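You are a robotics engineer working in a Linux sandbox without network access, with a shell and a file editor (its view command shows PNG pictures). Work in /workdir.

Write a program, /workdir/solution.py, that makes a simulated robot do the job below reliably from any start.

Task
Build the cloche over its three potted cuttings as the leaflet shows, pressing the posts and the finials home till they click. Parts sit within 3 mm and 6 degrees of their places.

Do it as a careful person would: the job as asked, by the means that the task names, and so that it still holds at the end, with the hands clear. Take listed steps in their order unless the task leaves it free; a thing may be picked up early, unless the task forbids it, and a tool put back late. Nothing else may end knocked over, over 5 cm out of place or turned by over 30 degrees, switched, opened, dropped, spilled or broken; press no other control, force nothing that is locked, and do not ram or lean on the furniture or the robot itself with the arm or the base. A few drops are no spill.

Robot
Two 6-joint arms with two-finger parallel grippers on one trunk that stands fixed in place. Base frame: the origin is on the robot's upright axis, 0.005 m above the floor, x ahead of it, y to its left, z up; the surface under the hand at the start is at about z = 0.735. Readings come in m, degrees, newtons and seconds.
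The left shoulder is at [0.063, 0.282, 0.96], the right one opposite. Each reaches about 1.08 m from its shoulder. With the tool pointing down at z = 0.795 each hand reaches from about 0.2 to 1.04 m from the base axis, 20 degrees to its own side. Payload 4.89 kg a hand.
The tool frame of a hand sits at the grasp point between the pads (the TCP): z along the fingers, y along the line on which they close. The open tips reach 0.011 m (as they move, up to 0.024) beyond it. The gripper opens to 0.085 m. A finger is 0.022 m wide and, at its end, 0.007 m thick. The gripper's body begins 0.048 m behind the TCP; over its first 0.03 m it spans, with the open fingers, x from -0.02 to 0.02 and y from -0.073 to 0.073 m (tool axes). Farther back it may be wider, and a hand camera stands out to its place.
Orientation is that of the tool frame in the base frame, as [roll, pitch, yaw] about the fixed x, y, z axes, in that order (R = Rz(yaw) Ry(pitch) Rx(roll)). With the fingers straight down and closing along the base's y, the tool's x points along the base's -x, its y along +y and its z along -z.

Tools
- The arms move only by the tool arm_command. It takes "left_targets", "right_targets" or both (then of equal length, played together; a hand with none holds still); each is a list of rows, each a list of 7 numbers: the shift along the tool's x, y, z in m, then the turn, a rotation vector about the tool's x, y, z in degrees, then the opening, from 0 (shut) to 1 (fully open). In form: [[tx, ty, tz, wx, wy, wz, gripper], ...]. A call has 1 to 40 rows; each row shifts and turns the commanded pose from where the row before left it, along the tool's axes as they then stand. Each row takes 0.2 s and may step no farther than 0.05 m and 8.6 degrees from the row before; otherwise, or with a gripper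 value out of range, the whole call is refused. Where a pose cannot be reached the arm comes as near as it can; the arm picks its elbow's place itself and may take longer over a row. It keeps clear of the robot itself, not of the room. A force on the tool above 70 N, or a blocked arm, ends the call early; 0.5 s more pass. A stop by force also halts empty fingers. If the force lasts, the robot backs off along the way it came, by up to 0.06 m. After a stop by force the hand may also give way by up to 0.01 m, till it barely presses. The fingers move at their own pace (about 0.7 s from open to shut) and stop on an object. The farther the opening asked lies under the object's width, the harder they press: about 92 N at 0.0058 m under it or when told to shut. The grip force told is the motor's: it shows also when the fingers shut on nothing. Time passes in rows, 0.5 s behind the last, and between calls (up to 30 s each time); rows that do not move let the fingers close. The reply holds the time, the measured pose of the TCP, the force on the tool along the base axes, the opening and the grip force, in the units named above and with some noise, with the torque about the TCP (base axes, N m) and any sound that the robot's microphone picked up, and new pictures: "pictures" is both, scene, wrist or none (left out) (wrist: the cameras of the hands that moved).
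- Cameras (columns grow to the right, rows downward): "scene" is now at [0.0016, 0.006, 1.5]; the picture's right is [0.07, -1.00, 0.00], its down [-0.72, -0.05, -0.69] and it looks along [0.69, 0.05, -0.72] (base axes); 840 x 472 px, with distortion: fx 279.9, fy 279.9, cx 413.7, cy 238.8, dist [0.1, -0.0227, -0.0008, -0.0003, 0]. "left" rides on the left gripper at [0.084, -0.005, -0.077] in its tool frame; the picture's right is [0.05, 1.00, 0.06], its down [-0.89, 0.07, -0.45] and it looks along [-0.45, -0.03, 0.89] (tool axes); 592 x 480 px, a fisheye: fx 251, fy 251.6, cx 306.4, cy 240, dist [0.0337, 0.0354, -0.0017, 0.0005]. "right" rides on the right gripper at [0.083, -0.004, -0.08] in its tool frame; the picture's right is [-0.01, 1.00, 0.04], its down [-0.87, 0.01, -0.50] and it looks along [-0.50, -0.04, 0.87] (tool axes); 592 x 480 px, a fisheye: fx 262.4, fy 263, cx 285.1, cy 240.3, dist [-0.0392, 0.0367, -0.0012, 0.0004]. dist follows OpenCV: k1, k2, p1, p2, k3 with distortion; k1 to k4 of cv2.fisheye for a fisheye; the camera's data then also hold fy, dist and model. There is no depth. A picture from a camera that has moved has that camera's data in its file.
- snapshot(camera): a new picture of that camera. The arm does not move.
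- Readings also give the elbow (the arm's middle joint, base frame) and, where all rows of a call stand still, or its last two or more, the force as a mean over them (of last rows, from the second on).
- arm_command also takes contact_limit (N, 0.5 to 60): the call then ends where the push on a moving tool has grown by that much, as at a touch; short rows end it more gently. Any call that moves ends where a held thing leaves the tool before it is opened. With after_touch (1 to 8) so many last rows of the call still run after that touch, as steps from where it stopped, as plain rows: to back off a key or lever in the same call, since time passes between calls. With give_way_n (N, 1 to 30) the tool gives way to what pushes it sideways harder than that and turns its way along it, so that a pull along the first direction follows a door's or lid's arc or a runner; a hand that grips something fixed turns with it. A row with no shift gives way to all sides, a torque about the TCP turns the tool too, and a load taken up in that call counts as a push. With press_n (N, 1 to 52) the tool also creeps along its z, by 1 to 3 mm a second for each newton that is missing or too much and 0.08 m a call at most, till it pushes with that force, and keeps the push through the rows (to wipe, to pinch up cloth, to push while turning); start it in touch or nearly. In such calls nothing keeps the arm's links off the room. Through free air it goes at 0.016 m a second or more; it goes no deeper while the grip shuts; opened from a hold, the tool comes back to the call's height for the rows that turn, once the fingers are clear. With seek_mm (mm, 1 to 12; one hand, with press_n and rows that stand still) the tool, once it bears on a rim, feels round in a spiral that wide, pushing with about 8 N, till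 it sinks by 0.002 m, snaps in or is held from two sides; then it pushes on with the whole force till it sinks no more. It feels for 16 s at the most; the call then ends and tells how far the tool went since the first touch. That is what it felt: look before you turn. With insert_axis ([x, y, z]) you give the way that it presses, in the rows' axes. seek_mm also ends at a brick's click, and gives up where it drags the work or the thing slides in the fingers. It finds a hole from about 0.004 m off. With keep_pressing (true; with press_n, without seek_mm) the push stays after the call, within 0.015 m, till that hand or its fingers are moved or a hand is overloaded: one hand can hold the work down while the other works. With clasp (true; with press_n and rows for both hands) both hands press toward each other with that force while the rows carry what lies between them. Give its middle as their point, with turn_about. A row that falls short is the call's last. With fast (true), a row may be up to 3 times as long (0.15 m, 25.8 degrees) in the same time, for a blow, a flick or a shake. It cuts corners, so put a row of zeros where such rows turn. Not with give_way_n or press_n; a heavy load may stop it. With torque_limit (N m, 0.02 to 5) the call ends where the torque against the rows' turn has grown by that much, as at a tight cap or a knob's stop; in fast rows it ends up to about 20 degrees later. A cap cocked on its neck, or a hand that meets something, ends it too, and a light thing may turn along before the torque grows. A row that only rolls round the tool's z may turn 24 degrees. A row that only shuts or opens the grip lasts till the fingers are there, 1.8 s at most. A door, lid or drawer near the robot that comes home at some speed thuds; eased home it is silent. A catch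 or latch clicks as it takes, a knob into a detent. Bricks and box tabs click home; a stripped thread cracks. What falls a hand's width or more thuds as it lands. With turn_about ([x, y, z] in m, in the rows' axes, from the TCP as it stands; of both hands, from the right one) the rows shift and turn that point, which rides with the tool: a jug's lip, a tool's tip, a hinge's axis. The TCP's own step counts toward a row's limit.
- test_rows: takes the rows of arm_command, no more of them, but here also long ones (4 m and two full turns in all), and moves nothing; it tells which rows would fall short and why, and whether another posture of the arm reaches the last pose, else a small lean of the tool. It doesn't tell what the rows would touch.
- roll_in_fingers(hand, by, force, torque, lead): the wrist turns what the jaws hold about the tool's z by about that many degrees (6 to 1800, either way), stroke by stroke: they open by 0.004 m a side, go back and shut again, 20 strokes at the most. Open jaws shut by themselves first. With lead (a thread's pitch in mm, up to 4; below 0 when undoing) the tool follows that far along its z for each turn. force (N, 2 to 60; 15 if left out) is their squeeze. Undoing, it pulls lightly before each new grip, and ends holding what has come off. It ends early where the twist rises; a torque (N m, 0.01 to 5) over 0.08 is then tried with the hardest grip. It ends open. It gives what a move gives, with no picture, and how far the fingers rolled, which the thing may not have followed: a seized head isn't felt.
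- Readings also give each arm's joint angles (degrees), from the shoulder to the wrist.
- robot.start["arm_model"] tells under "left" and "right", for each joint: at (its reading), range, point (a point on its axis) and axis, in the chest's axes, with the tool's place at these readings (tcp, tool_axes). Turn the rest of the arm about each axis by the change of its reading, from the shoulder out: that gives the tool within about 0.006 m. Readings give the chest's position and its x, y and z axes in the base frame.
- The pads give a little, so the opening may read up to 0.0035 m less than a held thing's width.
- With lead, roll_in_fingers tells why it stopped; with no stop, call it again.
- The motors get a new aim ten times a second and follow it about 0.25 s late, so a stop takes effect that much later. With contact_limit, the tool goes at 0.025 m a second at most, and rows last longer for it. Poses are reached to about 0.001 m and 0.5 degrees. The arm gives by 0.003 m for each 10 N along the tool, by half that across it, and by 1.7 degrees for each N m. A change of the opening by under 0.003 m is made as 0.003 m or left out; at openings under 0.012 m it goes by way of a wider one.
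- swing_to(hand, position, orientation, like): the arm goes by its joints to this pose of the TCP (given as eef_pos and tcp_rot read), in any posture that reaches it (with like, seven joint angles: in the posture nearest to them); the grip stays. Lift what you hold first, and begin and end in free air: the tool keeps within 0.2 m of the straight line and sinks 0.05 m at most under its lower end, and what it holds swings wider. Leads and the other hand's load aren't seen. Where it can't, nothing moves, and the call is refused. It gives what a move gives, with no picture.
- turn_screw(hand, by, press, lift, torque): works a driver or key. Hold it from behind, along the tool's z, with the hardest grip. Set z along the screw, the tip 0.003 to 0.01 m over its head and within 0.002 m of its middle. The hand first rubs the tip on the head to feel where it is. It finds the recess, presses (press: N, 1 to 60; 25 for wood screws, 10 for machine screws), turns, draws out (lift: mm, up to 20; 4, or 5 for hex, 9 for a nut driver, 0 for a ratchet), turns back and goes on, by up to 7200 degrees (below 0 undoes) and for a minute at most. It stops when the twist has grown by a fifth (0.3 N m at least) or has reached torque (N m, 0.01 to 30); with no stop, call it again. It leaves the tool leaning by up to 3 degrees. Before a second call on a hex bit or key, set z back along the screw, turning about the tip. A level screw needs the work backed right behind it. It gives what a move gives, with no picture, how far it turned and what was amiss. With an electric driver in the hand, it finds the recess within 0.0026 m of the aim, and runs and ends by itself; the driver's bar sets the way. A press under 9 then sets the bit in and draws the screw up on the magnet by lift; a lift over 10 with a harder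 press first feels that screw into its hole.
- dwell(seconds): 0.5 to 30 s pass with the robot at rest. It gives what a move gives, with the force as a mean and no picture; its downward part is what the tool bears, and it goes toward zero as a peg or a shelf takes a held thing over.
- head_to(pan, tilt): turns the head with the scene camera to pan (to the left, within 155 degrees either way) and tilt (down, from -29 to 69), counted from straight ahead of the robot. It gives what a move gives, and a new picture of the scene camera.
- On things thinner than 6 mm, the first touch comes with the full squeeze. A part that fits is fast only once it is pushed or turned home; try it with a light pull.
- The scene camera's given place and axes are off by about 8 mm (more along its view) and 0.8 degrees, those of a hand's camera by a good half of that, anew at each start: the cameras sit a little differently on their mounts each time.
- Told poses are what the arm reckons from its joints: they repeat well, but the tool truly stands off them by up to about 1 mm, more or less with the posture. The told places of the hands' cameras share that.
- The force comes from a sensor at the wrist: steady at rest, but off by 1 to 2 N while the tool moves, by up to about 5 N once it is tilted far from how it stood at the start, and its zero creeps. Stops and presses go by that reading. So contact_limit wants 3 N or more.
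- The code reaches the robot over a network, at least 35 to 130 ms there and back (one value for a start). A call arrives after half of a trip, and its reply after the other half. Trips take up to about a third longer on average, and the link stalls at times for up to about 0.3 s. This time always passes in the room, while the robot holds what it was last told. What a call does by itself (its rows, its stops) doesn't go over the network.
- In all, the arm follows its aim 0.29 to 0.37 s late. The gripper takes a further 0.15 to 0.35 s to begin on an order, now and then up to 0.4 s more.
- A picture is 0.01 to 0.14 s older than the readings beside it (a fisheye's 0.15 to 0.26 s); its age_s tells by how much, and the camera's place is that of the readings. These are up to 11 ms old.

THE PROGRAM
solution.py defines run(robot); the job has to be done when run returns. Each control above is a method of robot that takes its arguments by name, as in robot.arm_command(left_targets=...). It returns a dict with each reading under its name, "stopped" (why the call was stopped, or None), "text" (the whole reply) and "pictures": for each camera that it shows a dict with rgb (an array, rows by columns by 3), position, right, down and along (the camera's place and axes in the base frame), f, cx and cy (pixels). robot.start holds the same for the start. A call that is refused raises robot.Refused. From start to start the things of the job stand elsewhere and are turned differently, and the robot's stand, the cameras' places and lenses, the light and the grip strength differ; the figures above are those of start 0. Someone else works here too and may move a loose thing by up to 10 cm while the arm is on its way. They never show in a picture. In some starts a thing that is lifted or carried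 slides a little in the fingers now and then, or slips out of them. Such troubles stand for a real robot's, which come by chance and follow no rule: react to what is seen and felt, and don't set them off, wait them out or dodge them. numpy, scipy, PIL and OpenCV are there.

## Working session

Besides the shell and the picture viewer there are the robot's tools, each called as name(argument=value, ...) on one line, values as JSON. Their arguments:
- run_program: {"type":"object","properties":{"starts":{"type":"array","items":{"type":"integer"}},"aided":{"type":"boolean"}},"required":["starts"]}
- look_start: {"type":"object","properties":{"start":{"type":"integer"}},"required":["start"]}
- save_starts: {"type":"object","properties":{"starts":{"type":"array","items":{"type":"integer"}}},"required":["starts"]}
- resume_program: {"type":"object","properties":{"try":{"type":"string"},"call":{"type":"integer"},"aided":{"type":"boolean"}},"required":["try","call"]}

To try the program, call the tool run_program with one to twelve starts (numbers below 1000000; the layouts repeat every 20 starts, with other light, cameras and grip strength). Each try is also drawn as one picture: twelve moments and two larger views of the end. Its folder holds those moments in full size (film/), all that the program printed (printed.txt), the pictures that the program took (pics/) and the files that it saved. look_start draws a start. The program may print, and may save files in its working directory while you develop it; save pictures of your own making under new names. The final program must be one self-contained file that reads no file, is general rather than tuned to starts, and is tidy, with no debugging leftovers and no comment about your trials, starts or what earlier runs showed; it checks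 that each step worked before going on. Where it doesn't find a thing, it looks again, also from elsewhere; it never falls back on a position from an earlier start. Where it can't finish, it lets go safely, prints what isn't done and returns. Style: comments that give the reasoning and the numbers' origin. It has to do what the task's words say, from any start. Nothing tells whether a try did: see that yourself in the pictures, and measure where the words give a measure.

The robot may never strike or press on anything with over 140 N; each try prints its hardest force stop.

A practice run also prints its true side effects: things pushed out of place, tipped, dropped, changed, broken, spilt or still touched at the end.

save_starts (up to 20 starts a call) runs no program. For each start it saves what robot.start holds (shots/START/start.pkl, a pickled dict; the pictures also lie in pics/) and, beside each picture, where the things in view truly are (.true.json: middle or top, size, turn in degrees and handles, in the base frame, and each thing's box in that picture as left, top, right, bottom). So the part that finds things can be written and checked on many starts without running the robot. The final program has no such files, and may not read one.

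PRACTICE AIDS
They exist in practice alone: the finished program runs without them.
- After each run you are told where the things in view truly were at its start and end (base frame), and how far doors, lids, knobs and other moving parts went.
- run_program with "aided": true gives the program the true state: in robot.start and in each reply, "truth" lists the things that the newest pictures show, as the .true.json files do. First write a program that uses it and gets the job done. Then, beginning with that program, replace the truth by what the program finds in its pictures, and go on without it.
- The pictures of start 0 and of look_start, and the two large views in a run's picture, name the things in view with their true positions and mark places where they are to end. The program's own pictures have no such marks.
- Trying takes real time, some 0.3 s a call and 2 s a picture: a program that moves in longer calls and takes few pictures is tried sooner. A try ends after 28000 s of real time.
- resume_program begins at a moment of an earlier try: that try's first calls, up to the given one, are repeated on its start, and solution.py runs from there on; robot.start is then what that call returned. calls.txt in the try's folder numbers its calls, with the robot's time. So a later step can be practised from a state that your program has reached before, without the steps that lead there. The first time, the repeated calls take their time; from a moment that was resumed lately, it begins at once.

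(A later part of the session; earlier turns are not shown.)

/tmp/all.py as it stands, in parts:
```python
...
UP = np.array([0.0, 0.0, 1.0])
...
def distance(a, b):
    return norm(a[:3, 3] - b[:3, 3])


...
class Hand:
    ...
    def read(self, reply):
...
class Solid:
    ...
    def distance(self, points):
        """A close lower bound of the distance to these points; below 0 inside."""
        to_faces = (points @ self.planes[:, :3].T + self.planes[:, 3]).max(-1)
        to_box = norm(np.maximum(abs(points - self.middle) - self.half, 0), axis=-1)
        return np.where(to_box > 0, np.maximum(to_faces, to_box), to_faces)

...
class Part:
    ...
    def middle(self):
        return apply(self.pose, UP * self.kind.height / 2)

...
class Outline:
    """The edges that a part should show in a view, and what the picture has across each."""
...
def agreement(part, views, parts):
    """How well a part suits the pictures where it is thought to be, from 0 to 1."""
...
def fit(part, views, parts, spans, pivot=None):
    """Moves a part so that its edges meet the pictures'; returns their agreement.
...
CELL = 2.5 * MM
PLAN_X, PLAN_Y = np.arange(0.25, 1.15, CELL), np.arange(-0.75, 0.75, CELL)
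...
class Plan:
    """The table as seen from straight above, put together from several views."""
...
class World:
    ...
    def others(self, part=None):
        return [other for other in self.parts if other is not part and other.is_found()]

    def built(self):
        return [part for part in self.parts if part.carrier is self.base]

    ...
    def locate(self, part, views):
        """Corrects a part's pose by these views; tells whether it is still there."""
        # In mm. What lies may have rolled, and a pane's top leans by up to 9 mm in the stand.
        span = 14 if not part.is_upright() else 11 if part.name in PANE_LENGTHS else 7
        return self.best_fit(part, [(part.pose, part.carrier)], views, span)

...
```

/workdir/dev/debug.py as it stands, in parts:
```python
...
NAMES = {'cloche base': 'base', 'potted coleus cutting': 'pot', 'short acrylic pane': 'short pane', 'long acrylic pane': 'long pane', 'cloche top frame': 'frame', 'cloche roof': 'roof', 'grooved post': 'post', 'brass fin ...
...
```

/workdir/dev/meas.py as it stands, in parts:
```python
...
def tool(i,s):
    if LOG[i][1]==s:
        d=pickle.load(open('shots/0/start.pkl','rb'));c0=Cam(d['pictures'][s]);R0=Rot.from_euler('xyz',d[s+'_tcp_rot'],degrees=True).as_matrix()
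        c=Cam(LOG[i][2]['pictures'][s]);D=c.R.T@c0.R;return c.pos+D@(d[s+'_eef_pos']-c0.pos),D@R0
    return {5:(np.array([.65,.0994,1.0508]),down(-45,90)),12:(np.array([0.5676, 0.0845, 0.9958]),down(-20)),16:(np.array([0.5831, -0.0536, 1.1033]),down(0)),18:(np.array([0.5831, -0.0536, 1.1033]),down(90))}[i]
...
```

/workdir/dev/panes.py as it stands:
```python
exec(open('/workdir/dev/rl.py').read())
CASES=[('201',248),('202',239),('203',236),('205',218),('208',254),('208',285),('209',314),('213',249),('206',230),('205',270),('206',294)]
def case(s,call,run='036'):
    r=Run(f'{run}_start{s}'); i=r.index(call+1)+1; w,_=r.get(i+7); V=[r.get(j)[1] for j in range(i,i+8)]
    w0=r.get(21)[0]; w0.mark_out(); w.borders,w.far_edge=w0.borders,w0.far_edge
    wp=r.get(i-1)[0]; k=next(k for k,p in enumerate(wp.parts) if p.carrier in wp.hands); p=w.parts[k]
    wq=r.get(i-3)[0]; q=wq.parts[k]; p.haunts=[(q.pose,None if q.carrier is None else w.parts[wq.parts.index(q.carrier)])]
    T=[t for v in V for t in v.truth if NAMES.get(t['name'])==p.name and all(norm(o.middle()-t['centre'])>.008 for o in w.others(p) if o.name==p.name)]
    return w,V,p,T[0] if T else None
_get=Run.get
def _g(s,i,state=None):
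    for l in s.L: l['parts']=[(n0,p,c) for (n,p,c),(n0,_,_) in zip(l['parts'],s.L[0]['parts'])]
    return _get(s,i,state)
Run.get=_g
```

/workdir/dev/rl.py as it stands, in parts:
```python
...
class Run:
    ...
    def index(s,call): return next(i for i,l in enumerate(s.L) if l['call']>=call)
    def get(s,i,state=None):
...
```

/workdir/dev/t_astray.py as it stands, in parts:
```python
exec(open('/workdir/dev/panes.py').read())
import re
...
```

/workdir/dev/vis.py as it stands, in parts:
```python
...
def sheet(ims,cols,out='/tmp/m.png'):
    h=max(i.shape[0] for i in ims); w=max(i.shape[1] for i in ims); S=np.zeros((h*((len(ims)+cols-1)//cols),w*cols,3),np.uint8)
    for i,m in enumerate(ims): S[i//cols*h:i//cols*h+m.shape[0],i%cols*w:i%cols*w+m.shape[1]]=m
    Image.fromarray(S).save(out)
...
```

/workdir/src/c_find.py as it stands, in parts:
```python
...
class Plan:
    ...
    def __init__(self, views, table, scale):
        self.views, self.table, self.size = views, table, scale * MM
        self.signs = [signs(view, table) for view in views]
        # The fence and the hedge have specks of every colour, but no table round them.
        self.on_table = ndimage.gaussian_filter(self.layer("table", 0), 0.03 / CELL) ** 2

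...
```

run_program(starts=[240,242,243,247,254,251], aided=true)

```text
start 240: the program ran to its end; ended at 786 s after 361 calls; force stops 0; side effects: none; picture: runs/041_start240/film.png
truly, at the start (base frame, m): cloche base middle [0.727, 0.09, 0.747], turned -74.0 degrees; potted coleus cutting middle [0.866, 0.036, 0.776], turned -39.0 degrees; potted coleus cutting middle [0.569, 0.085, 0.776], turned -111.0 degrees; potted coleus cutting middle [0.865, -0.049, 0.776], turned -126.0 degrees; short acrylic pane middle [0.693, 0.383, 0.793], turned 55.0 degrees; short acrylic pane middle [0.72, 0.364, 0.793], turned 55.0 degrees; long acrylic pane middle [0.748, 0.345, 0.793], turned 55.0 degrees; long acrylic pane middle [0.775, 0.326, 0.793], turned 55.0 degrees; cloche top frame middle [0.685, -0.192, 0.742], turned -68.0 degrees; cloche roof middle [0.952, -0.165, 0.773], turned -172.0 degrees; grooved post middle [0.602, 0.443, 0.806], turned 163.0 degrees; grooved post middle [0.596, 0.396, 0.806], turned 167.0 degrees; grooved post middle [0.589, 0.35, 0.806], turned -126.0 degrees; grooved post middle [0.582, 0.304, 0.806], turned 105.0 degrees; brass finial middle [0.557, -0.197, 0.742], turned -154.0 degrees; brass finial middle [0.777, -0.431, 0.742], turned -10.0 degrees
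truly, at the end (base frame, m): cloche base middle [0.727, 0.09, 0.747], turned -74.0 degrees; potted coleus cutting middle [0.727, 0.09, 0.784], turned -131.0 degrees; potted coleus cutting middle [0.714, 0.135, 0.784], turned -110.0 degrees; potted coleus cutting middle [0.74, 0.042, 0.784], turned 175.0 degrees; short acrylic pane middle [0.693, 0.383, 0.793], turned 55.0 degrees; short acrylic pane middle [0.72, 0.364, 0.793], turned 55.0 degrees; long acrylic pane middle [0.748, 0.345, 0.793], turned 55.0 degrees; long acrylic pane middle [0.775, 0.326, 0.793], turned 55.0 degrees; cloche top frame middle [0.685, -0.192, 0.742], turned -68.0 degrees; cloche roof middle [0.952, -0.165, 0.773], turned -172.0 degrees; grooved post middle [0.696, -0.006, 0.809], turned 105.0 degrees; grooved post middle [0.65, 0.155, 0.809], turned 106.0 degrees; grooved post middle [0.758, 0.186, 0.809], turned -164.0 degrees; grooved post middle [0.804, 0.024, 0.809], turned 16.0 degrees; brass finial middle [0.557, -0.197, 0.742], turned -154.0 degrees; brass finial middle [0.777, -0.431, 0.742], turned -10.0 degrees
Setback: dropped.
Setback: dropped.
Setback: no hand can take the post to its place.
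Setback: no hand can take the post to its place.
Setback: no hand can take the post to its place.
built 7

start 242: the program ran to its end; ended at 607 s after 299 calls; force stops 0; side effects: none; picture: runs/041_start242/film.png
truly, at the start (base frame, m): cloche base middle [0.69, 0.075, 0.746], turned -70.0 degrees; potted coleus cutting middle [0.527, 0.167, 0.777], turned 39.0 degrees; potted coleus cutting middle [0.815, 0.054, 0.777], turned -98.0 degrees; potted coleus cutting middle [0.517, 0.091, 0.777], turned -38.0 degrees; short acrylic pane middle [0.667, 0.284, 0.794], turned 109.0 degrees; short acrylic pane middle [0.7, 0.296, 0.794], turned 109.0 degrees; long acrylic pane middle [0.733, 0.307, 0.794], turned 109.0 degrees; long acrylic pane middle [0.766, 0.318, 0.794], turned 109.0 degrees; cloche top frame middle [0.643, -0.184, 0.74], turned -81.0 degrees; cloche roof middle [0.84, -0.139, 0.773], turned -95.0 degrees; grooved post middle [0.509, 0.387, 0.807], turned 41.0 degrees; grooved post middle [0.51, 0.339, 0.807], turned -1.0 degrees; grooved post middle [0.512, 0.29, 0.807], turned -85.0 degrees; grooved post middle [0.513, 0.242, 0.807], turned -47.0 degrees; brass finial middle [0.784, -0.329, 0.741], turned -61.0 degrees; brass finial middle [0.633, -0.393, 0.741], turned 85.0 degrees
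truly, at the end (base frame, m): cloche base middle [0.692, 0.072, 0.746], turned -70.0 degrees; potted coleus cutting middle [0.673, 0.119, 0.784], turned -175.0 degrees; potted coleus cutting middle [0.692, 0.072, 0.784], turned 162.0 degrees; potted coleus cutting middle [0.71, 0.024, 0.784], turned -109.0 degrees; short acrylic pane middle [0.667, 0.284, 0.794], turned 109.0 degrees; short acrylic pane middle [0.7, 0.296, 0.794], turned 109.0 degrees; long acrylic pane middle [0.733, 0.307, 0.794], turned 109.0 degrees; long acrylic pane middle [0.766, 0.318, 0.794], turned 109.0 degrees; cloche top frame middle [0.643, -0.184, 0.74], turned -81.0 degrees; cloche roof middle [0.84, -0.139, 0.773], turned -95.0 degrees; grooved post middle [0.716, 0.174, 0.81], turned 20.0 degrees; grooved post middle [0.776, 0.011, 0.81], turned -70.0 degrees; grooved post middle [0.607, 0.134, 0.81], turned 20.0 degrees; grooved post middle [0.667, -0.03, 0.81], turned 21.0 degrees; brass finial middle [0.784, -0.329, 0.741], turned -61.0 degrees; brass finial middle [0.633, -0.393, 0.741], turned 85.0 degrees
Setback: dropped.
Setback: dropped.
built 7

start 243: the program ran to its end; ended at 701 s after 285 calls; force stops 0; side effects: cl pot broken; picture: runs/041_start243/film.png
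truly, at the start (base frame, m): cloche base middle [0.702, 0.116, 0.749], turned -87.0 degrees; potted coleus cutting middle [0.513, 0.02, 0.779], turned -155.0 degrees; potted coleus cutting middle [0.485, 0.122, 0.779], turned -5.0 degrees; potted coleus cutting middle [0.491, -0.345, 0.779], turned 63.0 degrees; short acrylic pane middle [0.562, 0.32, 0.797], turned 118.0 degrees; short acrylic pane middle [0.593, 0.337, 0.797], turned 118.0 degrees; long acrylic pane middle [0.624, 0.354, 0.797], turned 118.0 degrees; long acrylic pane middle [0.655, 0.371, 0.797], turned 118.0 degrees; cloche top frame middle [0.535, -0.168, 0.743], turned -92.0 degrees; cloche roof middle [0.706, -0.212, 0.776], turned -106.0 degrees; grooved post middle [0.419, 0.384, 0.81], turned -47.0 degrees; grooved post middle [0.429, 0.336, 0.81], turned -134.0 degrees; grooved post middle [0.439, 0.288, 0.81], turned 82.0 degrees; grooved post middle [0.449, 0.24, 0.81], turned -116.0 degrees; brass finial middle [0.437, -0.21, 0.744], turned -108.0 degrees; brass finial middle [0.587, -0.323, 0.744], turned -16.0 degrees
truly, at the end (base frame, m): cloche base middle [0.702, 0.116, 0.749], turned -87.0 degrees; potted coleus cutting middle [0.699, 0.165, 0.787], turned -141.0 degrees; potted coleus cutting middle [0.702, 0.116, 0.787], turned 96.0 degrees; short acrylic pane middle [0.562, 0.32, 0.797], turned 118.0 degrees; short acrylic pane middle [0.593, 0.337, 0.797], turned 118.0 degrees; long acrylic pane middle [0.624, 0.354, 0.797], turned 118.0 degrees; long acrylic pane middle [0.655, 0.371, 0.797], turned 118.0 degrees; cloche top frame middle [0.535, -0.168, 0.743], turned -92.0 degrees; cloche roof middle [0.706, -0.212, 0.776], turned -106.0 degrees; grooved post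 middle [0.419, 0.384, 0.81], turned -47.0 degrees; grooved post middle [0.429, 0.336, 0.81], turned -134.0 degrees; grooved post middle [0.439, 0.288, 0.81], turned 82.0 degrees; grooved post middle [0.449, 0.24, 0.81], turned -116.0 degrees; brass finial middle [0.437, -0.21, 0.744], turned -108.0 degrees; brass finial middle [0.587, -0.323, 0.744], turned -16.0 degrees; post block middle [0.434, 0.312, 0.747], turned -78.0 degrees
Setback: dropped.
Setback: the pot is not to be seen.
Setback: the pot is not to be seen.
Setback: the pot is not to be seen.
Setback: the pot is not to be seen.
Setback: the pot is not to be seen.
Setback: the pot is not to be seen.
Setback: the pot is not to be seen.
Setback: the pot is not to be seen.
Setback: the pot is not to be seen.
Giving up: the pot is not to be seen.
built 2

start 247: the program ran to its end; ended at 696 s after 325 calls; force stops 0; side effects: none; picture: runs/041_start247/film.png
truly, at the start (base frame, m): cloche base middle [0.661, -0.076, 0.747], turned -99.0 degrees; potted coleus cutting middle [0.798, 0.094, 0.778], turned 125.0 degrees; potted coleus cutting middle [0.487, -0.081, 0.778], turned 114.0 degrees; potted coleus cutting middle [0.622, 0.104, 0.778], turned 10.0 degrees; short acrylic pane middle [0.666, 0.199, 0.795], turned 71.0 degrees; short acrylic pane middle [0.699, 0.187, 0.795], turned 71.0 degrees; long acrylic pane middle [0.733, 0.176, 0.795], turned 71.0 degrees; long acrylic pane middle [0.766, 0.165, 0.795], turned 71.0 degrees; cloche top frame middle [0.56, -0.332, 0.742], turned -84.0 degrees; cloche roof middle [0.733, -0.341, 0.774], turned -87.0 degrees; grooved post middle [0.555, 0.169, 0.809], turned 172.0 degrees; grooved post middle [0.548, 0.121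, 0.809], turned -53.0 degrees; grooved post middle [0.541, 0.072, 0.809], turned 93.0 degrees; grooved post middle [0.535, 0.024, 0.809], turned -86.0 degrees; brass finial middle [0.478, -0.518, 0.743], turned -128.0 degrees; brass finial middle [0.601, -0.49, 0.743], turned -3.0 degrees
truly, at the end (base frame, m): cloche base middle [0.661, -0.076, 0.747], turned -100.0 degrees; potted coleus cutting middle [0.662, -0.076, 0.786], turned 40.0 degrees; potted coleus cutting middle [0.653, -0.127, 0.786], turned -109.0 degrees; potted coleus cutting middle [0.67, -0.027, 0.786], turned 136.0 degrees; short acrylic pane middle [0.666, 0.199, 0.795], turned 71.0 degrees; short acrylic pane middle [0.699, 0.187, 0.795], turned 71.0 degrees; long acrylic pane middle [0.733, 0.176, 0.795], turned 71.0 degrees; long acrylic pane middle [0.766, 0.165, 0.795], turned 71.0 degrees; cloche top frame middle [0.56, -0.332, 0.742], turned -84.0 degrees; cloche roof middle [0.733, -0.341, 0.774], turned -87.0 degrees; grooved post middle [0.618, 0.02, 0.812], turned 81.0 degrees; grooved post middle [0.734, 0.0, 0.812], turned -99.0 degrees; grooved post middle [0.589, -0.153, 0.812], turned -98.0 degrees; grooved post middle [0.704, -0.173, 0.812], turned -100.0 degrees; brass finial middle [0.478, -0.518, 0.743], turned -128.0 degrees; brass finial middle [0.601, -0.49, 0.743], turned -3.0 degrees
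Setback: dropped.
Setback: dropped.
built 7

start 254: the program ran to its end; ended at 682 s after 326 calls; force stops 0; side effects: none; picture: runs/041_start254/film.png
truly, at the start (base frame, m): cloche base middle [0.802, 0.027, 0.747], turned -113.0 degrees; potted coleus cutting middle [0.635, 0.127, 0.776], turned -11.0 degrees; potted coleus cutting middle [0.96, 0.076, 0.776], turned -22.0 degrees; potted coleus cutting middle [0.63, 0.007, 0.776], turned -125.0 degrees; short acrylic pane middle [0.753, 0.337, 0.793], turned 66.0 degrees; short acrylic pane middle [0.784, 0.323, 0.793], turned 66.0 degrees; long acrylic pane middle [0.815, 0.309, 0.793], turned 66.0 degrees; long acrylic pane middle [0.845, 0.296, 0.793], turned 66.0 degrees; cloche top frame middle [0.671, -0.266, 0.741], turned -80.0 degrees; cloche roof middle [0.894, -0.201, 0.773], turned 153.0 degrees; grooved post middle [0.618, 0.354, 0.806], turned 81.0 degrees; grooved post middle [0.618, 0.307, 0.806], turned 178.0 degrees; grooved post middle [0.619, 0.261, 0.806], turned 18.0 degrees; grooved post middle [0.62, 0.214, 0.806], turned 7.0 degrees; brass finial middle [0.64, -0.095, 0.742], turned 139.0 degrees; brass finial middle [0.851, -0.341, 0.742], turned -109.0 degrees
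truly, at the end (base frame, m): cloche base middle [0.744, 0.046, 0.747], turned -113.0 degrees; potted coleus cutting middle [0.744, 0.045, 0.784], turned -169.0 degrees; potted coleus cutting middle [0.763, 0.09, 0.784], turned 155.0 degrees; potted coleus cutting middle [0.725, 0.002, 0.784], turned -58.0 degrees; short acrylic pane middle [0.753, 0.337, 0.793], turned 66.0 degrees; short acrylic pane middle [0.784, 0.323, 0.793], turned 66.0 degrees; long acrylic pane middle [0.815, 0.309, 0.793], turned 66.0 degrees; long acrylic pane middle [0.845, 0.296, 0.793], turned 66.0 degrees; cloche top frame middle [0.671, -0.266, 0.741], turned -80.0 degrees; cloche roof middle [0.894, -0.201, 0.773], turned 153.0 degrees; grooved post middle [0.66, -0.009, 0.809], turned -23.0 degrees; grooved post middle [0.725, 0.146, 0.809], turned 67.0 degrees; grooved post middle [0.763, -0.053, 0.809], turned -23.0 degrees; grooved post middle [0.828, 0.102, 0.809], turned -113.0 degrees; brass finial middle [0.81, -0.311, 0.742], turned -120.0 degrees; brass finial middle [0.851, -0.341, 0.742], turned -109.0 degrees
Setback: dropped.
Setback: dropped.
built 7

start 251: the program ran to its end; ended at 946 s after 341 calls; force stops 0; side effects: cl pot broken; picture: runs/041_start251/film.png
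truly, at the start (base frame, m): cloche base middle [0.584, 0.264, 0.758], turned -83.0 degrees; potted coleus cutting middle [0.453, 0.273, 0.787], turned 153.0 degrees; potted coleus cutting middle [0.766, 0.118, 0.787], turned -9.0 degrees; potted coleus cutting middle [0.482, 0.207, 0.787], turned 28.0 degrees; short acrylic pane middle [0.796, -0.039, 0.803], turned 14.0 degrees; short acrylic pane middle [0.788, -0.006, 0.803], turned -166.0 degrees; long acrylic pane middle [0.785, 0.028, 0.803], turned -166.0 degrees; long acrylic pane middle [0.772, 0.059, 0.803], turned -166.0 degrees; cloche top frame middle [0.61, 0.016, 0.752], turned 87.0 degrees; cloche roof middle [0.661, 0.479, 0.783], turned -111.0 degrees; grooved post middle [0.434, 0.554, 0.816], turned -150.0 degrees; grooved post middle [0.446, 0.509, 0.816], turned -176.0 degrees; grooved post middle [0.457, 0.463, 0.816], turned 63.0 degrees; grooved post middle [0.469, 0.418, 0.816], turned -81.0 degrees; brass finial middle [0.679, -0.131, 0.753], turned 76.0 degrees; brass finial middle [0.63, -0.18, 0.753], turned 42.0 degrees
truly, at the end (base frame, m): cloche base middle [0.584, 0.264, 0.758], turned -83.0 degrees; potted coleus cutting middle [0.589, 0.216, 0.794], turned -110.0 degrees; potted coleus cutting middle [0.584, 0.264, 0.794], turned 132.0 degrees; short acrylic pane middle [0.796, -0.039, 0.803], turned 14.0 degrees; short acrylic pane middle [0.788, -0.006, 0.803], turned -166.0 degrees; long acrylic pane middle [0.785, 0.028, 0.803], turned -166.0 degrees; long acrylic pane middle [0.772, 0.059, 0.803], turned -166.0 degrees; cloche top frame middle [0.61, 0.016, 0.752], turned 87.0 degrees; cloche roof middle [0.661, 0.479, 0.783], turned -111.0 degrees; grooved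 post middle [0.434, 0.554, 0.816], turned -150.0 degrees; grooved post middle [0.446, 0.509, 0.816], turned -176.0 degrees; grooved post middle [0.457, 0.463, 0.816], turned 63.0 degrees; grooved post middle [0.469, 0.418, 0.816], turned -81.0 degrees; brass finial middle [0.679, -0.131, 0.753], turned 76.0 degrees; brass finial middle [0.63, -0.18, 0.753], turned 42.0 degrees; pane stand middle [0.784, 0.01, 0.759], turned 14.0 degrees
Setback: dropped.
Setback: the pot is not where it was.
Setback: the pot is not to be seen.
Setback: the pot is not where it was.
Setback: the pot is not to be seen.
Setback: the pot is not where it was.
Setback: the pot is not where it was.
Setback: the pot is not to be seen.
Setback: the pot is not where it was.
Setback: the pot is not where it was.
Setback: the pot is not to be seen.
Giving up: the pot is not to be seen.
built 2
```

```bash
cd /workdir && for d in runs/041_*; do echo "== $d"; grep -E "DROP|FALLEN.*tilt ([1-9][0-9]+|[5-9])|stand cost|DRAW|grip po.*lean ([1-9][0-9])|locate pot.*(BIG|tilt [89].)|held pot.*BIG|SET pot|SLIDE" $d/dbg.txt | cut -c1-130 | awk '!s[$2$3$4$5$6$7]++' | head -16; done; grep -E "stock post|FALLEN|SETBACK" runs/041_start240/dbg.txt | sed -n 15,40p | cut -c1-130
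```

```text
== runs/041_start240
  55 DROP pot row 5 [740.4  43.3 956.5] from [569.8  87.9 734.2]
  77 FALLEN potted coleus cutting [564. 111. 754.] z [-2.2 42.8] tilt 89
  77 stand cost pot 10.67
  84 locate pot True 0.57 moved [0.9 0.2] err [-1.4 -0.4  0.1] yaw -0.0 tilt 89
  88 grip pot left 39.3 35.1 [-0.   1.4 -0. ] [ 0.1 -0.   0.1] posture 0.69 -12 14 lean 44
 101 SET pot True 0.62 err [-2.3 -1.7  0.5] yaw -5.6 tilt 0
 125 SET pot True 0.53 err [-0.7 -1.5  0.5] yaw -35.8 tilt 0
 150 SET pot True 0.66 err [-1.4 -0.3  0.5] yaw -41.7 tilt 0
 217 DROP post row 3 [614.  285.1 978.7] from [583.8 304.3 740.9]
== runs/041_start242
  67 SET pot True 0.49 err [0.1 0.  0.6] yaw -39.0 tilt 0
  91 SET pot True 0.48 err [-0.5 -0.2  0.6] yaw -9.1 tilt 0
 103 DROP pot row 5 [558.6 156.3 956.5] from [526.4 166.2 732.7]
 125 FALLEN potted coleus cutting [582. 213. 754.] z [-8.7 50.3] tilt 90
 125 stand cost pot inf
 131 locate pot True 0.65 moved [-0.5 -0.3] err [-0.3  0.8  0.1] yaw 0.2 tilt 90
 135 grip pot right 40.0 19.2 [0.  1.3 0. ] [ 0. -0. -0.] posture 0.65 -11 -42 lean 17
 145 stand cost pot 12.05
 151 locate pot True 0.55 moved [ 1.6 -1.1] err [ 0.5 -0.   1.7] yaw -0.2 tilt 90
 155 grip pot right 40.0 19.4 [-0.   0.9 -0. ] [ 0.1 -0.   0.1] posture 0.73 20 -21 lean 46
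 169 SET pot True 0.56 err [-0.8  0.5  0.6] yaw 44.9 tilt 0
 200 DROP post row 4 [578.7 126.3 984.3] from [512.8 242.5 739.8]
== runs/041_start243
  55 DROP pot row 3 [589.4  58.5 959. ] from [512.9  20.6 735.3]
  77 FALLEN potted coleus cutting [   780. -15585. -59991.] z [-60763.3 -60690.3] tilt 72
 100 SET pot True 0.4 err [0.2 0.6 1. ] yaw -27.1 tilt 0
 124 SET pot True 0.56 err [-0.8 -0.9  1. ] yaw 5.9 tilt 0
== runs/041_start247
  55 DROP pot row 5 [531.4 -94.  960.7] from [487.3 -81.9 734.3]
  77 FALLEN potted coleus cutting [484. -27. 755.] z [-3.3 44.7] tilt 90
  77 stand cost pot inf
  83 locate pot True 0.69 moved [0.8 0.7] err [-0.2  0.5 -0.1] yaw 1.8 tilt 90
  97 stand cost pot 14.44
 103 locate pot True 0.64 moved [ 0.  -3.3] err [-0.   0.3 -0.1] yaw 1.1 tilt 90
 107 grip pot right 40.8 25.4 [ 0.   0.5 -0. ] [-0. -0. -0.] posture 0.51 24 128 lean 30
 121 SET pot True 0.5 err [ 1.  -0.8  1.1] yaw -10.0 tilt 0
 146 SET pot True 0.48 err [ 0.1 -0.3  1.1] yaw 10.2 tilt 0
 169 SET pot True 0.42 err [0.5 0.4 1.1] yaw 34.5 tilt 0
 205 DROP post row 5 [572.9 -78.2 986.1] from [541.5  72.3 741.3]
 228 FALLEN grooved post [507.  71. 764.] z [-3.3 62.7] tilt 110
 228 stand cost post 12.29
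 239 grip post left 19.6 89.1 [ 0.   0.1 -0. ] [ 0. -0.  0.] posture 0.36 -29 148 lean 50
== runs/041_start251
  66 SET pot True 0.46 err [ 0.2 -0.1  1.4] yaw -26.9 tilt 0
  78 DROP pot row 7 [537.1 238.2 966.9] from [481.8 206.5 744.3]
 100 FALLEN potted coleus cutting [  -536. -15654. -59963.] z [-60755.3 -60659.3] tilt 41
 100 stand cost pot 16.61
 106 locate pot False 0.11 moved [0. 0.] err [171.2 827.6   6.8] yaw -2.3 tilt 0 BIG
 150 SET pot True 0.5 err [ 0.8 -0.1  1.4] yaw -10.1 tilt 0
 169 stand cost pot 24.28
 175 locate pot False 0.12 moved [0. 0.] err [ -5.4 946.7   6.2] yaw -19.0 tilt 0 BIG
 215 stand cost pot 24.57
 241 stand cost pot 23.15
 287 stand cost pot 24.8
 313 stand cost pot 23.46
 319 locate pot False 0.06 moved [0. 0.] err [ 10.5 938.6  -1.8] yaw 40.4 tilt 0 BIG
== runs/041_start254
  66 SET pot True 0.56 err [0.3 0.1 0.5] yaw -34.6 tilt 0
  89 SET pot True 0.59 err [ 0.2 -0.7  0.5] yaw -10.8 tilt 0
  99 grip pot left 38.8 19.0 [-0.  -0.2 -0. ] [-0.3  0.1 -0.1] posture 0.78 1 2 lean 20
 101 DROP pot row 1 [955.2  76.4 915.3] from [959.4  74.6 734.2]
 123 FALLEN potted coleus cutting [1025.  223.  754.] z [-2.2 42.8] tilt 89
 123 stand cost pot 16.65
 130 locate pot True 0.66 moved [-0.8 -1.3] err [ 0.9  1.2 -0.6] yaw -0.6 tilt 89
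 134 grip pot left 39.2 19.8 [ 0.  -0.5 -0. ] [ 0.  -0.   0.1] posture 0.79 17 34 lean 29
 144 stand cost pot 11.7
 150 locate pot True 0.67 moved [0.3 0. ] err [ 0.6  0.9 -0.8] yaw -0.9 tilt 89
 154 grip pot left 39.2 20.0 [0. 0. 0.] [ 0.  0. -0.] posture 0.44 9 13 lean 44
 167 SET pot True 0.35 err [ 0.  -0.4  0.5] yaw -1.7 tilt 0
 193 DROP post row 3 [659.3 190.9 978.3] from [618.7 213.5 740.9]
 218 SETBACK dropped
 239 FALLEN grooved post [696.  -6. 809.] z [  9.8 138.8] tilt 0
 239 FALLEN grooved post [650. 155. 809.] z [  9.8 138.8] tilt 0
 239 FALLEN grooved post [588. 350. 806.] z [  7.8 135.8] tilt 0
 239 FALLEN grooved post [580. 304. 806.] z [  7.8 135.8] tilt 0
 239 stock post stand [592.2 374.6 734.2] 0.56 
 239 stock post [1110.3 -532.1  760.6] 0.77 err [-412.5  524.5  -16.6] yaw 42.6 tilt 0 BIG
 239 stock post [589.5 351.5 740.9] 0.56 err [-1.5 -1.5  1.1] yaw 0.5 tilt 0
 239 stock post [650.7 156.1 743.5] 0.62 err [-0.7 -1.1  0.5] yaw 0.4 tilt 0
 239 stock post [695.9  -6.4 743.5] 0.61 err [0.1 0.4 0.5] yaw -0.6 tilt 0
 268 SETBACK no hand can take the post to its place
 287 stock post stand [591.4 373.8 734.2] 0.57 
 287 stock post [1107.6 -529.7  754.6] 0.67 err [-412.3  522.8  -10.6] yaw 41.9 tilt 0 BIG
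 287 stock post [758.8 186.1 743.5] 0.63 err [-0.8 -0.1  0.5] yaw 0.3 tilt 0
 287 stock post [650.5 155.7 743.5] 0.63 err [-0.5 -0.7  0.5] yaw 0.3 tilt 0
 287 stock post [696.   -6.6 743.5] 0.57 err [-0.   0.6  0.5] yaw -0.7 tilt 0
 287 SETBACK no hand can take the post to its place
 307 stock post stand [591.2 374.  734.2] 0.6 
 307 stock post [1038.9 -755.8  761.3] 0.67 err [-342.9  748.6  -17.3] yaw -23.9 tilt 0 BIG
 307 stock post [758.7 186.5 743.5] 0.61 err [-0.7 -0.5  0.5] yaw 0.4 tilt 0
 307 stock post [650.4 156.2 743.5] 0.7 err [-0.4 -1.2  0.5] yaw 0.4 tilt 0
 307 stock post [695.8  -6.2 743.5] 0.65 err [0.2 0.2 0.5] yaw -0.6 tilt 0
 307 SETBACK no hand can take the post to its place
 327 stock post stand [591.  374.2 734.2] 0.56 
 327 stock post [579.8 304.5 740.6] 0.6 err [-0.2 -0.9  1.4] yaw -3.9 tilt 0
 327 stock post [758.7 186.4 743.5] 0.61 err [-0.7 -0.4  0.5] yaw 0.3 tilt 0
```

```bash
cd /workdir && export OMP_NUM_THREADS=1 && cat > dev/t_x.py <<'E'
exec(open('/workdir/dev/panes.py').read())
ims=[]
for d,c,name in [('041_start240',239,'post'),('041_start240',307,'post'),('041_start251',100,'pot'),('041_start251',169,'pot')]:
    r=Run(d); i=r.index(c); w,_=r.get(i+1); V=[r.get(j,i+1)[1] for j in range(i-7,i+1)]
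    T=[t for v in V for t in v.truth if NAMES.get(t['name'])==name]
    p=max((p for p in w.others() if p.name==name),key=lambda p:min(norm(p.middle()-t['centre']) for t in T))
    near=sorted(V,key=lambda v:distance(v.tool,p.pose))[:4]
    print(d,c,p.middle(),[len(Outline(v,p,w.others(),4).points) for v in near],agreement(p,near,w.others()))
    plan=Plan(V,w.table,w.scale); m=p.middle(); print('  on_table',plan.on_table[np.clip(int((m[1]-PLAN_Y[0])/CELL),0,599),min(int((m[0]-PLAN_X[0])/CELL),359)])
    v=max(near,key=lambda v:len(Outline(v,p,w.others(),4).points)); im=v.rgb.astype(np.uint8).copy()
    for q in Outline(v,p,w.others(),4).pixels: cv2.circle(im,tuple(q.astype(int)),1,(255,0,255),-1)
    ims.append(cv2.resize(im,None,fx=.75,fy=.75))
sheet(ims,4)
A=[]
for d in sorted(glob.glob('/workdir/runs/03[679]_*')+glob.glob('/workdir/runs/04[01]_*')):
    r=Run(d)
    for i in [i for i,l in enumerate(r.L) if l['tag']=='install'][:3]:
        w,v=r.get(i); p=min(w.built(),key=lambda p:norm(np.cross(p.middle()-v.tool[:3,3],UP)))
        if p.name!='pot': continue
        w.locate(w.base,[v]); A.append(fit(p,[v],w.others(),(2.5,2.5,2.5,0,0,0)))
print(len(A),np.sort(A)[:12],np.median(A))
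E
python dev/t_x.py
```

```text
041_start240 239 [ 1.11 -0.53  0.83] [45, 0, 0, 0] 0.7734033410268816
  on_table 0.13969098
041_start240 307 [ 1.04 -0.75  0.83] [41, 9, 0, 0] 0.6708519187367655
  on_table 0.5767734
041_start251 100 [ 0.59 -0.71  0.78] [109, 0, 0, 0] 0.431538131508689
  on_table 0.015050481
041_start251 169 [ 0.59 -0.73  0.79] [105, 0, 0, 0] 0.4854543192560836
  on_table 0.027490303
112 [0.31 0.46 0.46 0.49 0.49 0.5  0.52 0.53 0.53 0.53 0.53 0.53] 0.6086259481966648
```

View /tmp/m.png

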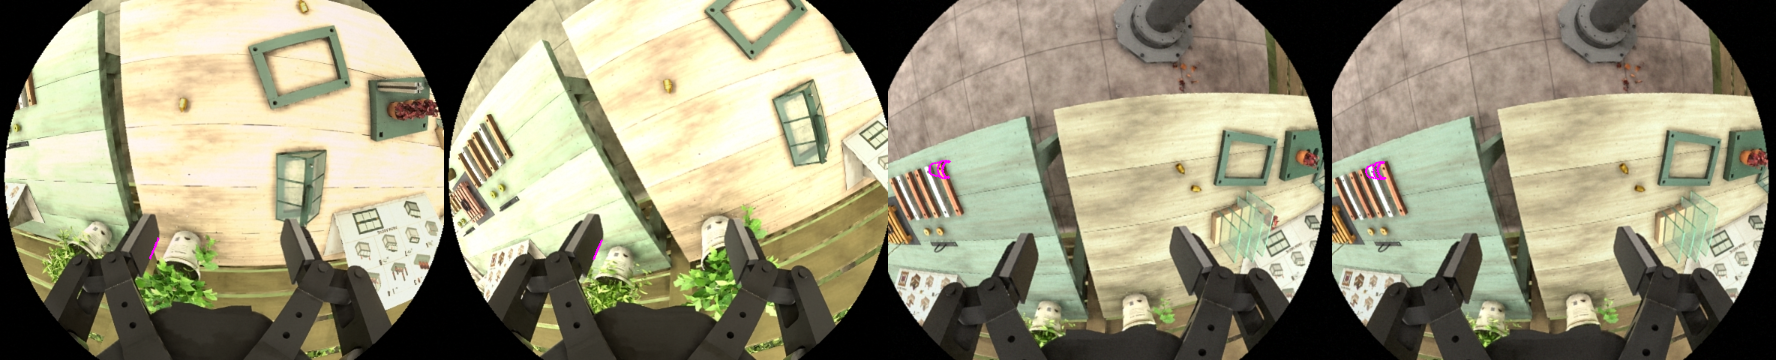

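```bash
cd /workdir && ls && cat mk.sh && wc -l src/*.py && cat src/c_find.py
```

```text
__pycache__
dbg.txt
dev
final_v1.py
final_v2.py
final_v3.py
mk.sh
pics
runs
shots
solution.py
src
start0
sum.py
#!/bin/bash
cd /workdir
cat src/a_motion.py src/b_model.py src/c_vision.py src/c_find.py src/c_world.py src/d_job.py > /tmp/all.py
if [ "$1" = debug ]; then cat /tmp/all.py dev/debug.py > solution.py; else grep -v '^ *dbg(' /tmp/all.py > solution.py; fi
python -m py_compile solution.py && wc -l solution.py
   278 src/a_motion.py
   295 src/b_model.py
   228 src/c_find.py
   271 src/c_vision.py
   260 src/c_world.py
   659 src/d_job.py
  1991 total


# ---------------------------------------------------------------------------
# Finding the parts on the table, roughly
# ---------------------------------------------------------------------------

CELL = 2.5 * MM
PLAN_X, PLAN_Y = np.arange(0.25, 1.15, CELL), np.arange(-0.75, 0.75, CELL)


def plan_points(height, every=1):
    x, y = np.meshgrid(PLAN_X[::every], PLAN_Y[::every])
    return np.dstack([x, y, np.full_like(x, height)])


def signs(view, table):
    """For each kind of surface, how much each pixel looks like it, from 0 to 1.

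    Colours are taken as logarithms against the table's, which cancels the light's and the
    camera's cast. So measured, red over green is -0.25 for the paint and the panes' edges,
    0.15 for brass and 0.6 for clay and leaves. Blue over green is -0.65 for brass in good
    light and -0.2 in glare.
    """
    logs = np.log(cv2.GaussianBlur(view.rgb, (0, 0), 0.7) + 4)
    middle = plan_points(table, 8)[15:-15, 12:-14].reshape(-1, 3)
    middle = middle[view.shows(middle)]
    if len(middle):
        logs -= np.median(sample(logs, view.project(middle)[None])[0], 0)
    red, light, blue = logs[..., 0] - logs[..., 1], logs[..., 1], logs[..., 2] - logs[..., 1]
    disc = cv2.getStructuringElement(cv2.MORPH_ELLIPSE, (9, 9))
    # Upright edges all run towards the pixel that lies straight below the camera.
    rows, columns = np.indices(light.shape)
    outward = unit(np.dstack([columns, rows]) - view.project(view.pose[:3, 3] - UP))
    across, down = cv2.Scharr(light, -1, 1, 0) / 32, cv2.Scharr(light, -1, 0, 1) / 32
    upright = (abs(across * outward[..., 1] - down * outward[..., 0])
               - 2 * abs(across * outward[..., 0] + down * outward[..., 1])).astype(np.float32)
    return {
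        "table": (ramp(abs(red), 0.15, 0.08) * ramp(abs(blue), 0.2, 0.12)
                  * ramp(light, -0.45, -0.25)),
        "paint": ramp(red, -0.08, -0.2),
        "leaf": ramp(red, 0.25, 0.45) * ramp(blue, -0.7, -0.4),
        "brass": (ramp(blue + np.maximum(red, 0) / 2, -0.07, -0.3)
                  * ramp(abs(red - 0.15), 0.35, 0.23)),
        "acrylic": (ramp(cv2.morphologyEx(red, cv2.MORPH_BLACKHAT, disc), 0.02, 0.1)
                    * ramp(light, -0.4, -0.2)),
        # What is seen through a pane lacks red; so does glare, in which the red is cut off.
        "tint": (ramp(red, -0.02, -0.09) * ramp(light, -0.7, -0.4)
                 * ramp(view.rgb[..., 0], 252, 244)),
        # A post mirrors what is round it: lying, the sky. Standing, it shows by its dark grooves.
        "sky": ramp(blue, 0.04, 0.14) * ramp(red, -0.2, -0.12),
        "groove": ramp(cv2.dilate(upright, None), 0.02, 0.1) * ramp(abs(red - 0.05), 0.25, 0.15),
    }


def small_spots(layer):
    """A layer without whatever is longer than 50 mm, such as the hedge's yellow leaves."""
    half = round(0.025 / CELL)
    longer = np.zeros_like(layer)
    for angle in np.radians(np.arange(0, 180, 10)):
        end = np.rint(half * np.array([np.cos(angle), np.sin(angle)])).astype(int)
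        line = cv2.line(np.zeros((2 * half + 1,) * 2, np.uint8), half - end, half + end, 1)
        longer = np.maximum(longer, cv2.morphologyEx(layer, cv2.MORPH_OPEN, line))
    return np.maximum(layer - cv2.dilate(longer, None, iterations=2), 0)


class Plan:
    """The table as seen from straight above, put together from several views."""

    def __init__(self, views, table, scale):
        self.views, self.table, self.size = views, table, scale * MM
        self.signs = [signs(view, table) for view in views]
        # The fence and the hedge have specks of every colour, but no table round them.
        self.on_table = ndimage.gaussian_filter(self.layer("table", 0), 0.03 / CELL) ** 2

    def layer(self, surface, height):
        """The signs of a surface at a height in mm: the views agree only on what is that high."""
        points = plan_points(self.table + height * self.size, 4)
        cells = np.dstack(np.meshgrid(np.arange(len(PLAN_X)), np.arange(len(PLAN_Y)))) / 4
        total, weights = 0.0, 0.02
        for view, found in zip(self.views, self.signs):
            away = norm(points - view.pose[:3, 3], axis=2)
            shown = view.shows(points.reshape(-1, 3)).reshape(away.shape)
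            weight = sample((shown / (1 + (away / 0.35) ** 6)).astype(np.float32), cells)
            pixels = sample(view.project(points).astype(np.float32), cells)
            total, weights = total + weight * sample(found[surface], pixels), weights + weight
        return total / weights

    def uprights(self):
        """The signs of standing posts: grooves that show at all heights, or all but one."""
        return np.sort([self.layer("groove", z) for z in (40, 60, 80, 100)], 0)[:2].mean(0)

    def stencil(self, shapes, yaw):
        """A filter that adds up the means over some (weight, outline in mm) shapes."""
        half = int(max(abs(np.array(shape)[:, :2]).sum(1).max() for _, shape in shapes)
                   * self.size / CELL) + 1
        stencil = np.zeros((2 * half + 1,) * 2, np.float32)
        for weight, shape in shapes:
            corners = apply(turn(z=yaw), shape)[:, :2] * self.size / CELL + half
            fine = np.zeros((4 * len(stencil),) * 2, np.float32)
            cv2.fillConvexPoly(fine, cv2.convexHull(np.rint(4 * corners + 1.5).astype(np.int32)), 1)
            stencil += weight * 16 / fine.sum() * cv2.resize(fine, stencil.shape,
                                                             interpolation=cv2.INTER_AREA)
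        return stencil

    def matches(self, layers, yaws=(0,), count=4, apart=0.03):
        """The poses on the table that suit some (layer, shapes) pairs best."""
        scores, angles = np.full(layers[0][0].shape, -np.inf), np.zeros(layers[0][0].shape)
        for yaw in yaws:
            score = sum(cv2.filter2D(layer, -1, self.stencil(shapes, yaw))
                        for layer, shapes in layers)
            angles[score > scores], scores = yaw, np.maximum(score, scores)
        points, found, least = plan_points(self.table), [], max(0.02, scores.max() / 8)
        while len(found) < count and scores.max() > least:
            cell = np.unravel_index(scores.argmax(), scores.shape)
            found.append(shift(*points[cell]) @ turn(z=angles[cell]))
            scores[norm(points - points[cell], axis=2) < apart] = -np.inf
        return found

    def stray_acrylic(self, parts):
        """For each view, the signs of a pane's face and of its rim, but none on these parts."""
        for view, found in zip(self.views, self.signs):
            face = found["tint"] - (1 - found["tint"]) * found["table"]
            picture = np.dstack([face, found["acrylic"]])
            for corners in [apply(part.pose, solid.corners) for part in parts
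                            for solid in part.kind.solids if solid.stuff != "wood"]:
                pixels = view.project((corners[:, None] + corners).reshape(-1, 3) / 2)
                hull = cv2.convexHull(np.rint(pixels).astype(np.int32))
                cv2.polylines(cv2.fillConvexPoly(picture, hull, 0), [hull], True, 0, 3)
            yield view, cv2.GaussianBlur(picture, (0, 0), 2)

    def pane_score(self, half, parts):
        """A function that rates poses of a pane: tint behind it, none round it, and a green rim."""
        pictures = list(self.stray_acrylic(parts))
        steps = (-1.12, -1, -0.88, -0.3, 0.3, 0.88, 1, 1.12)
        grid = np.array([(a, 0, b) for a in steps for b in steps if min(abs(a), abs(b)) < 1])
        zones = [np.sign(abs(grid).max(1) - 1) == side for side in (-1, 0, 1)]
        inside, edge, outside = (zone / zone.sum() for zone in zones)
        weights = np.column_stack([inside - outside, 3 * edge])     # the blur thins a rim to 1/3

        def score(middles, attitudes):
            axes = attitudes.as_matrix()
            points = middles[:, None] + grid * half @ axes.transpose(0, 2, 1)
            lowest = middles[:, 2] - abs(axes[:, 2]) @ half
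            total = np.where(lowest > self.table - 4 * MM, 0, -np.inf)
            for view, picture in pictures:      # a view counts by how large the pane looks in it
                gaze = middles - view.pose[:3, 3]
                face, rim = (sample(picture, view.project(points)) * weights).sum(1).T
                facing = abs((unit(gaze) * axes[:, :, 1]).sum(1))
                total += (facing * face + rim) / (0.1 + (gaze ** 2).sum(1))
            return total

        return score

    def fallen_panes(self, pane, parts):
        """The poses, at any slope, at which a pane best explains what these parts do not."""
        random, half = np.random.default_rng(), pane.kind.solids[0].half
        score, ground = self.pane_score(half, parts), np.vstack([p.corners() for p in parts])
        middles, best = random.uniform(ground.min(0), ground.max(0), (500, 3)), np.arange(500)
        for _ in range(2):      # random poses all over the kit's ground, then where they do well
            middles = random.normal(middles[np.repeat(best[:500], 60)], 0.03)
            attitudes = Rotation.from_quat(random.normal(size=(len(middles), 4)))
            rises = abs(attitudes.as_matrix()[:, 2])
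            middles[:, 2] = self.table + rises @ half + random.uniform(0, 0.025, len(middles))
            best = np.argsort(-score(middles, attitudes))
        # The best of each region and slope climb on by ever smaller random steps.
        sorts = np.column_stack([middles[:, :2] // 0.1, rises // 0.45])
        best = best[np.sort(np.unique(sorts[best], axis=0, return_index=True)[1])[:120]]
        for spread in np.geomspace(0.02, 0.001, 30):
            tries = np.repeat(best, 40)
            moves = random.normal(0, spread, (2, len(tries), 3))
            moves[:, ::40] = 0
            middles = middles[tries] + moves[0]
            attitudes = Rotation.from_rotvec(moves[1] / half[2]) * attitudes[tries]
            scores = score(middles, attitudes)
            best = scores.reshape(-1, 40).argmax(1) + np.arange(0, len(tries), 40)
        distinct = []
        for i in best[np.argsort(-scores[best])]:
            if np.all(norm(middles[distinct] - middles[i], axis=1) > 0.01):
                distinct.append(i)
        return [make_pose(middles[i], attitudes[i].as_matrix()) @ shift(z=-half[2])
                for i in distinct[:8]]

    def candidates(self, part, pieces):
        """The places on the table where these landmarks of a part show, the clearest first."""
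        def patch(length, width, x=0.0, y=0.0):
            return block(length, width, 0, 0, x, y)

        def contrast(length, width, margin, weight=1.0, place=(0, 0)):
            """The mean over a rectangle less the mean over a margin round it."""
            inner, outer = length * width, (length + 2 * margin) * (width + 2 * margin)
            weight *= outer / (outer - inner)
            return [(weight, patch(length, width, *place)),
                    (-weight, patch(length + 2 * margin, width + 2 * margin, *place))]

        name, yaws = pieces[0].name, range(0, 180, 4)
        foot = (pieces[0].pose[2, 3] - part.pose[2, 3]) / self.size
        slots = [(piece.name, piece.local[:2, 3] / self.size) for piece in pieces[1:]]
        if name == "base":
            shapes = contrast(BASE_LENGTH, BASE_WIDTH, 20)
            return self.matches([(self.layer("paint", BASE_TOP), shapes)], yaws, apart=0.1)
        if name == "frame":
            shapes = contrast(151, 94, 21, -0.8) + contrast(192, 135, 20, 0.4)
            return self.matches([(self.layer("paint", foot + FRAME_HEIGHT), shapes)],
                                yaws, apart=0.1)
        if name == "roof":
            return self.matches([(self.layer("paint", foot + RIDGE_TOP), contrast(178, 17, 25)),
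                                 (self.layer("paint", foot + 12), contrast(178, 122, 25, 0.5))],
                                yaws, count=10, apart=0.05)
        if name == "pot":
            layers = [(self.layer("leaf", z), contrast(32, 32, 8, 0.5)) for z in (40, 60)]
            return self.matches(layers, count=8, apart=0.035)
        if name == "finial":
            layer = small_spots(self.layer("brass", 9)) * self.on_table
            return self.matches([(layer, contrast(22, 12, 10))], range(0, 180, 15), 6, apart=0.02)
        if name == "post":
            lying = self.matches([(self.layer("sky", POST_WIDTH), contrast(110, POST_WIDTH, 12))],
                                 yaws, count=3, apart=0.06)
            return ([place @ part.kind.lying for place in lying]
                    + self.matches([(self.uprights(), contrast(16, 16, 16))], count=6))
        if name == "post stand" and slots:
            shapes = [s for _, place in slots for s in contrast(16, 16, 16, 1 / len(slots), place)]
            return self.matches([(self.uprights(), shapes)], range(0, 360, 4), count=3)
        if name == "pane stand" and slots:
            layer = self.layer("acrylic", PANE_FLOOR + PANE_HEIGHT)
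            shapes = [s for pane, place in slots
                      for s in contrast(PANE_LENGTHS[pane], 4, 12, 1 / len(slots), place)]
            return self.matches([(layer, shapes)], range(0, 360, 3), count=3)
        return []
```

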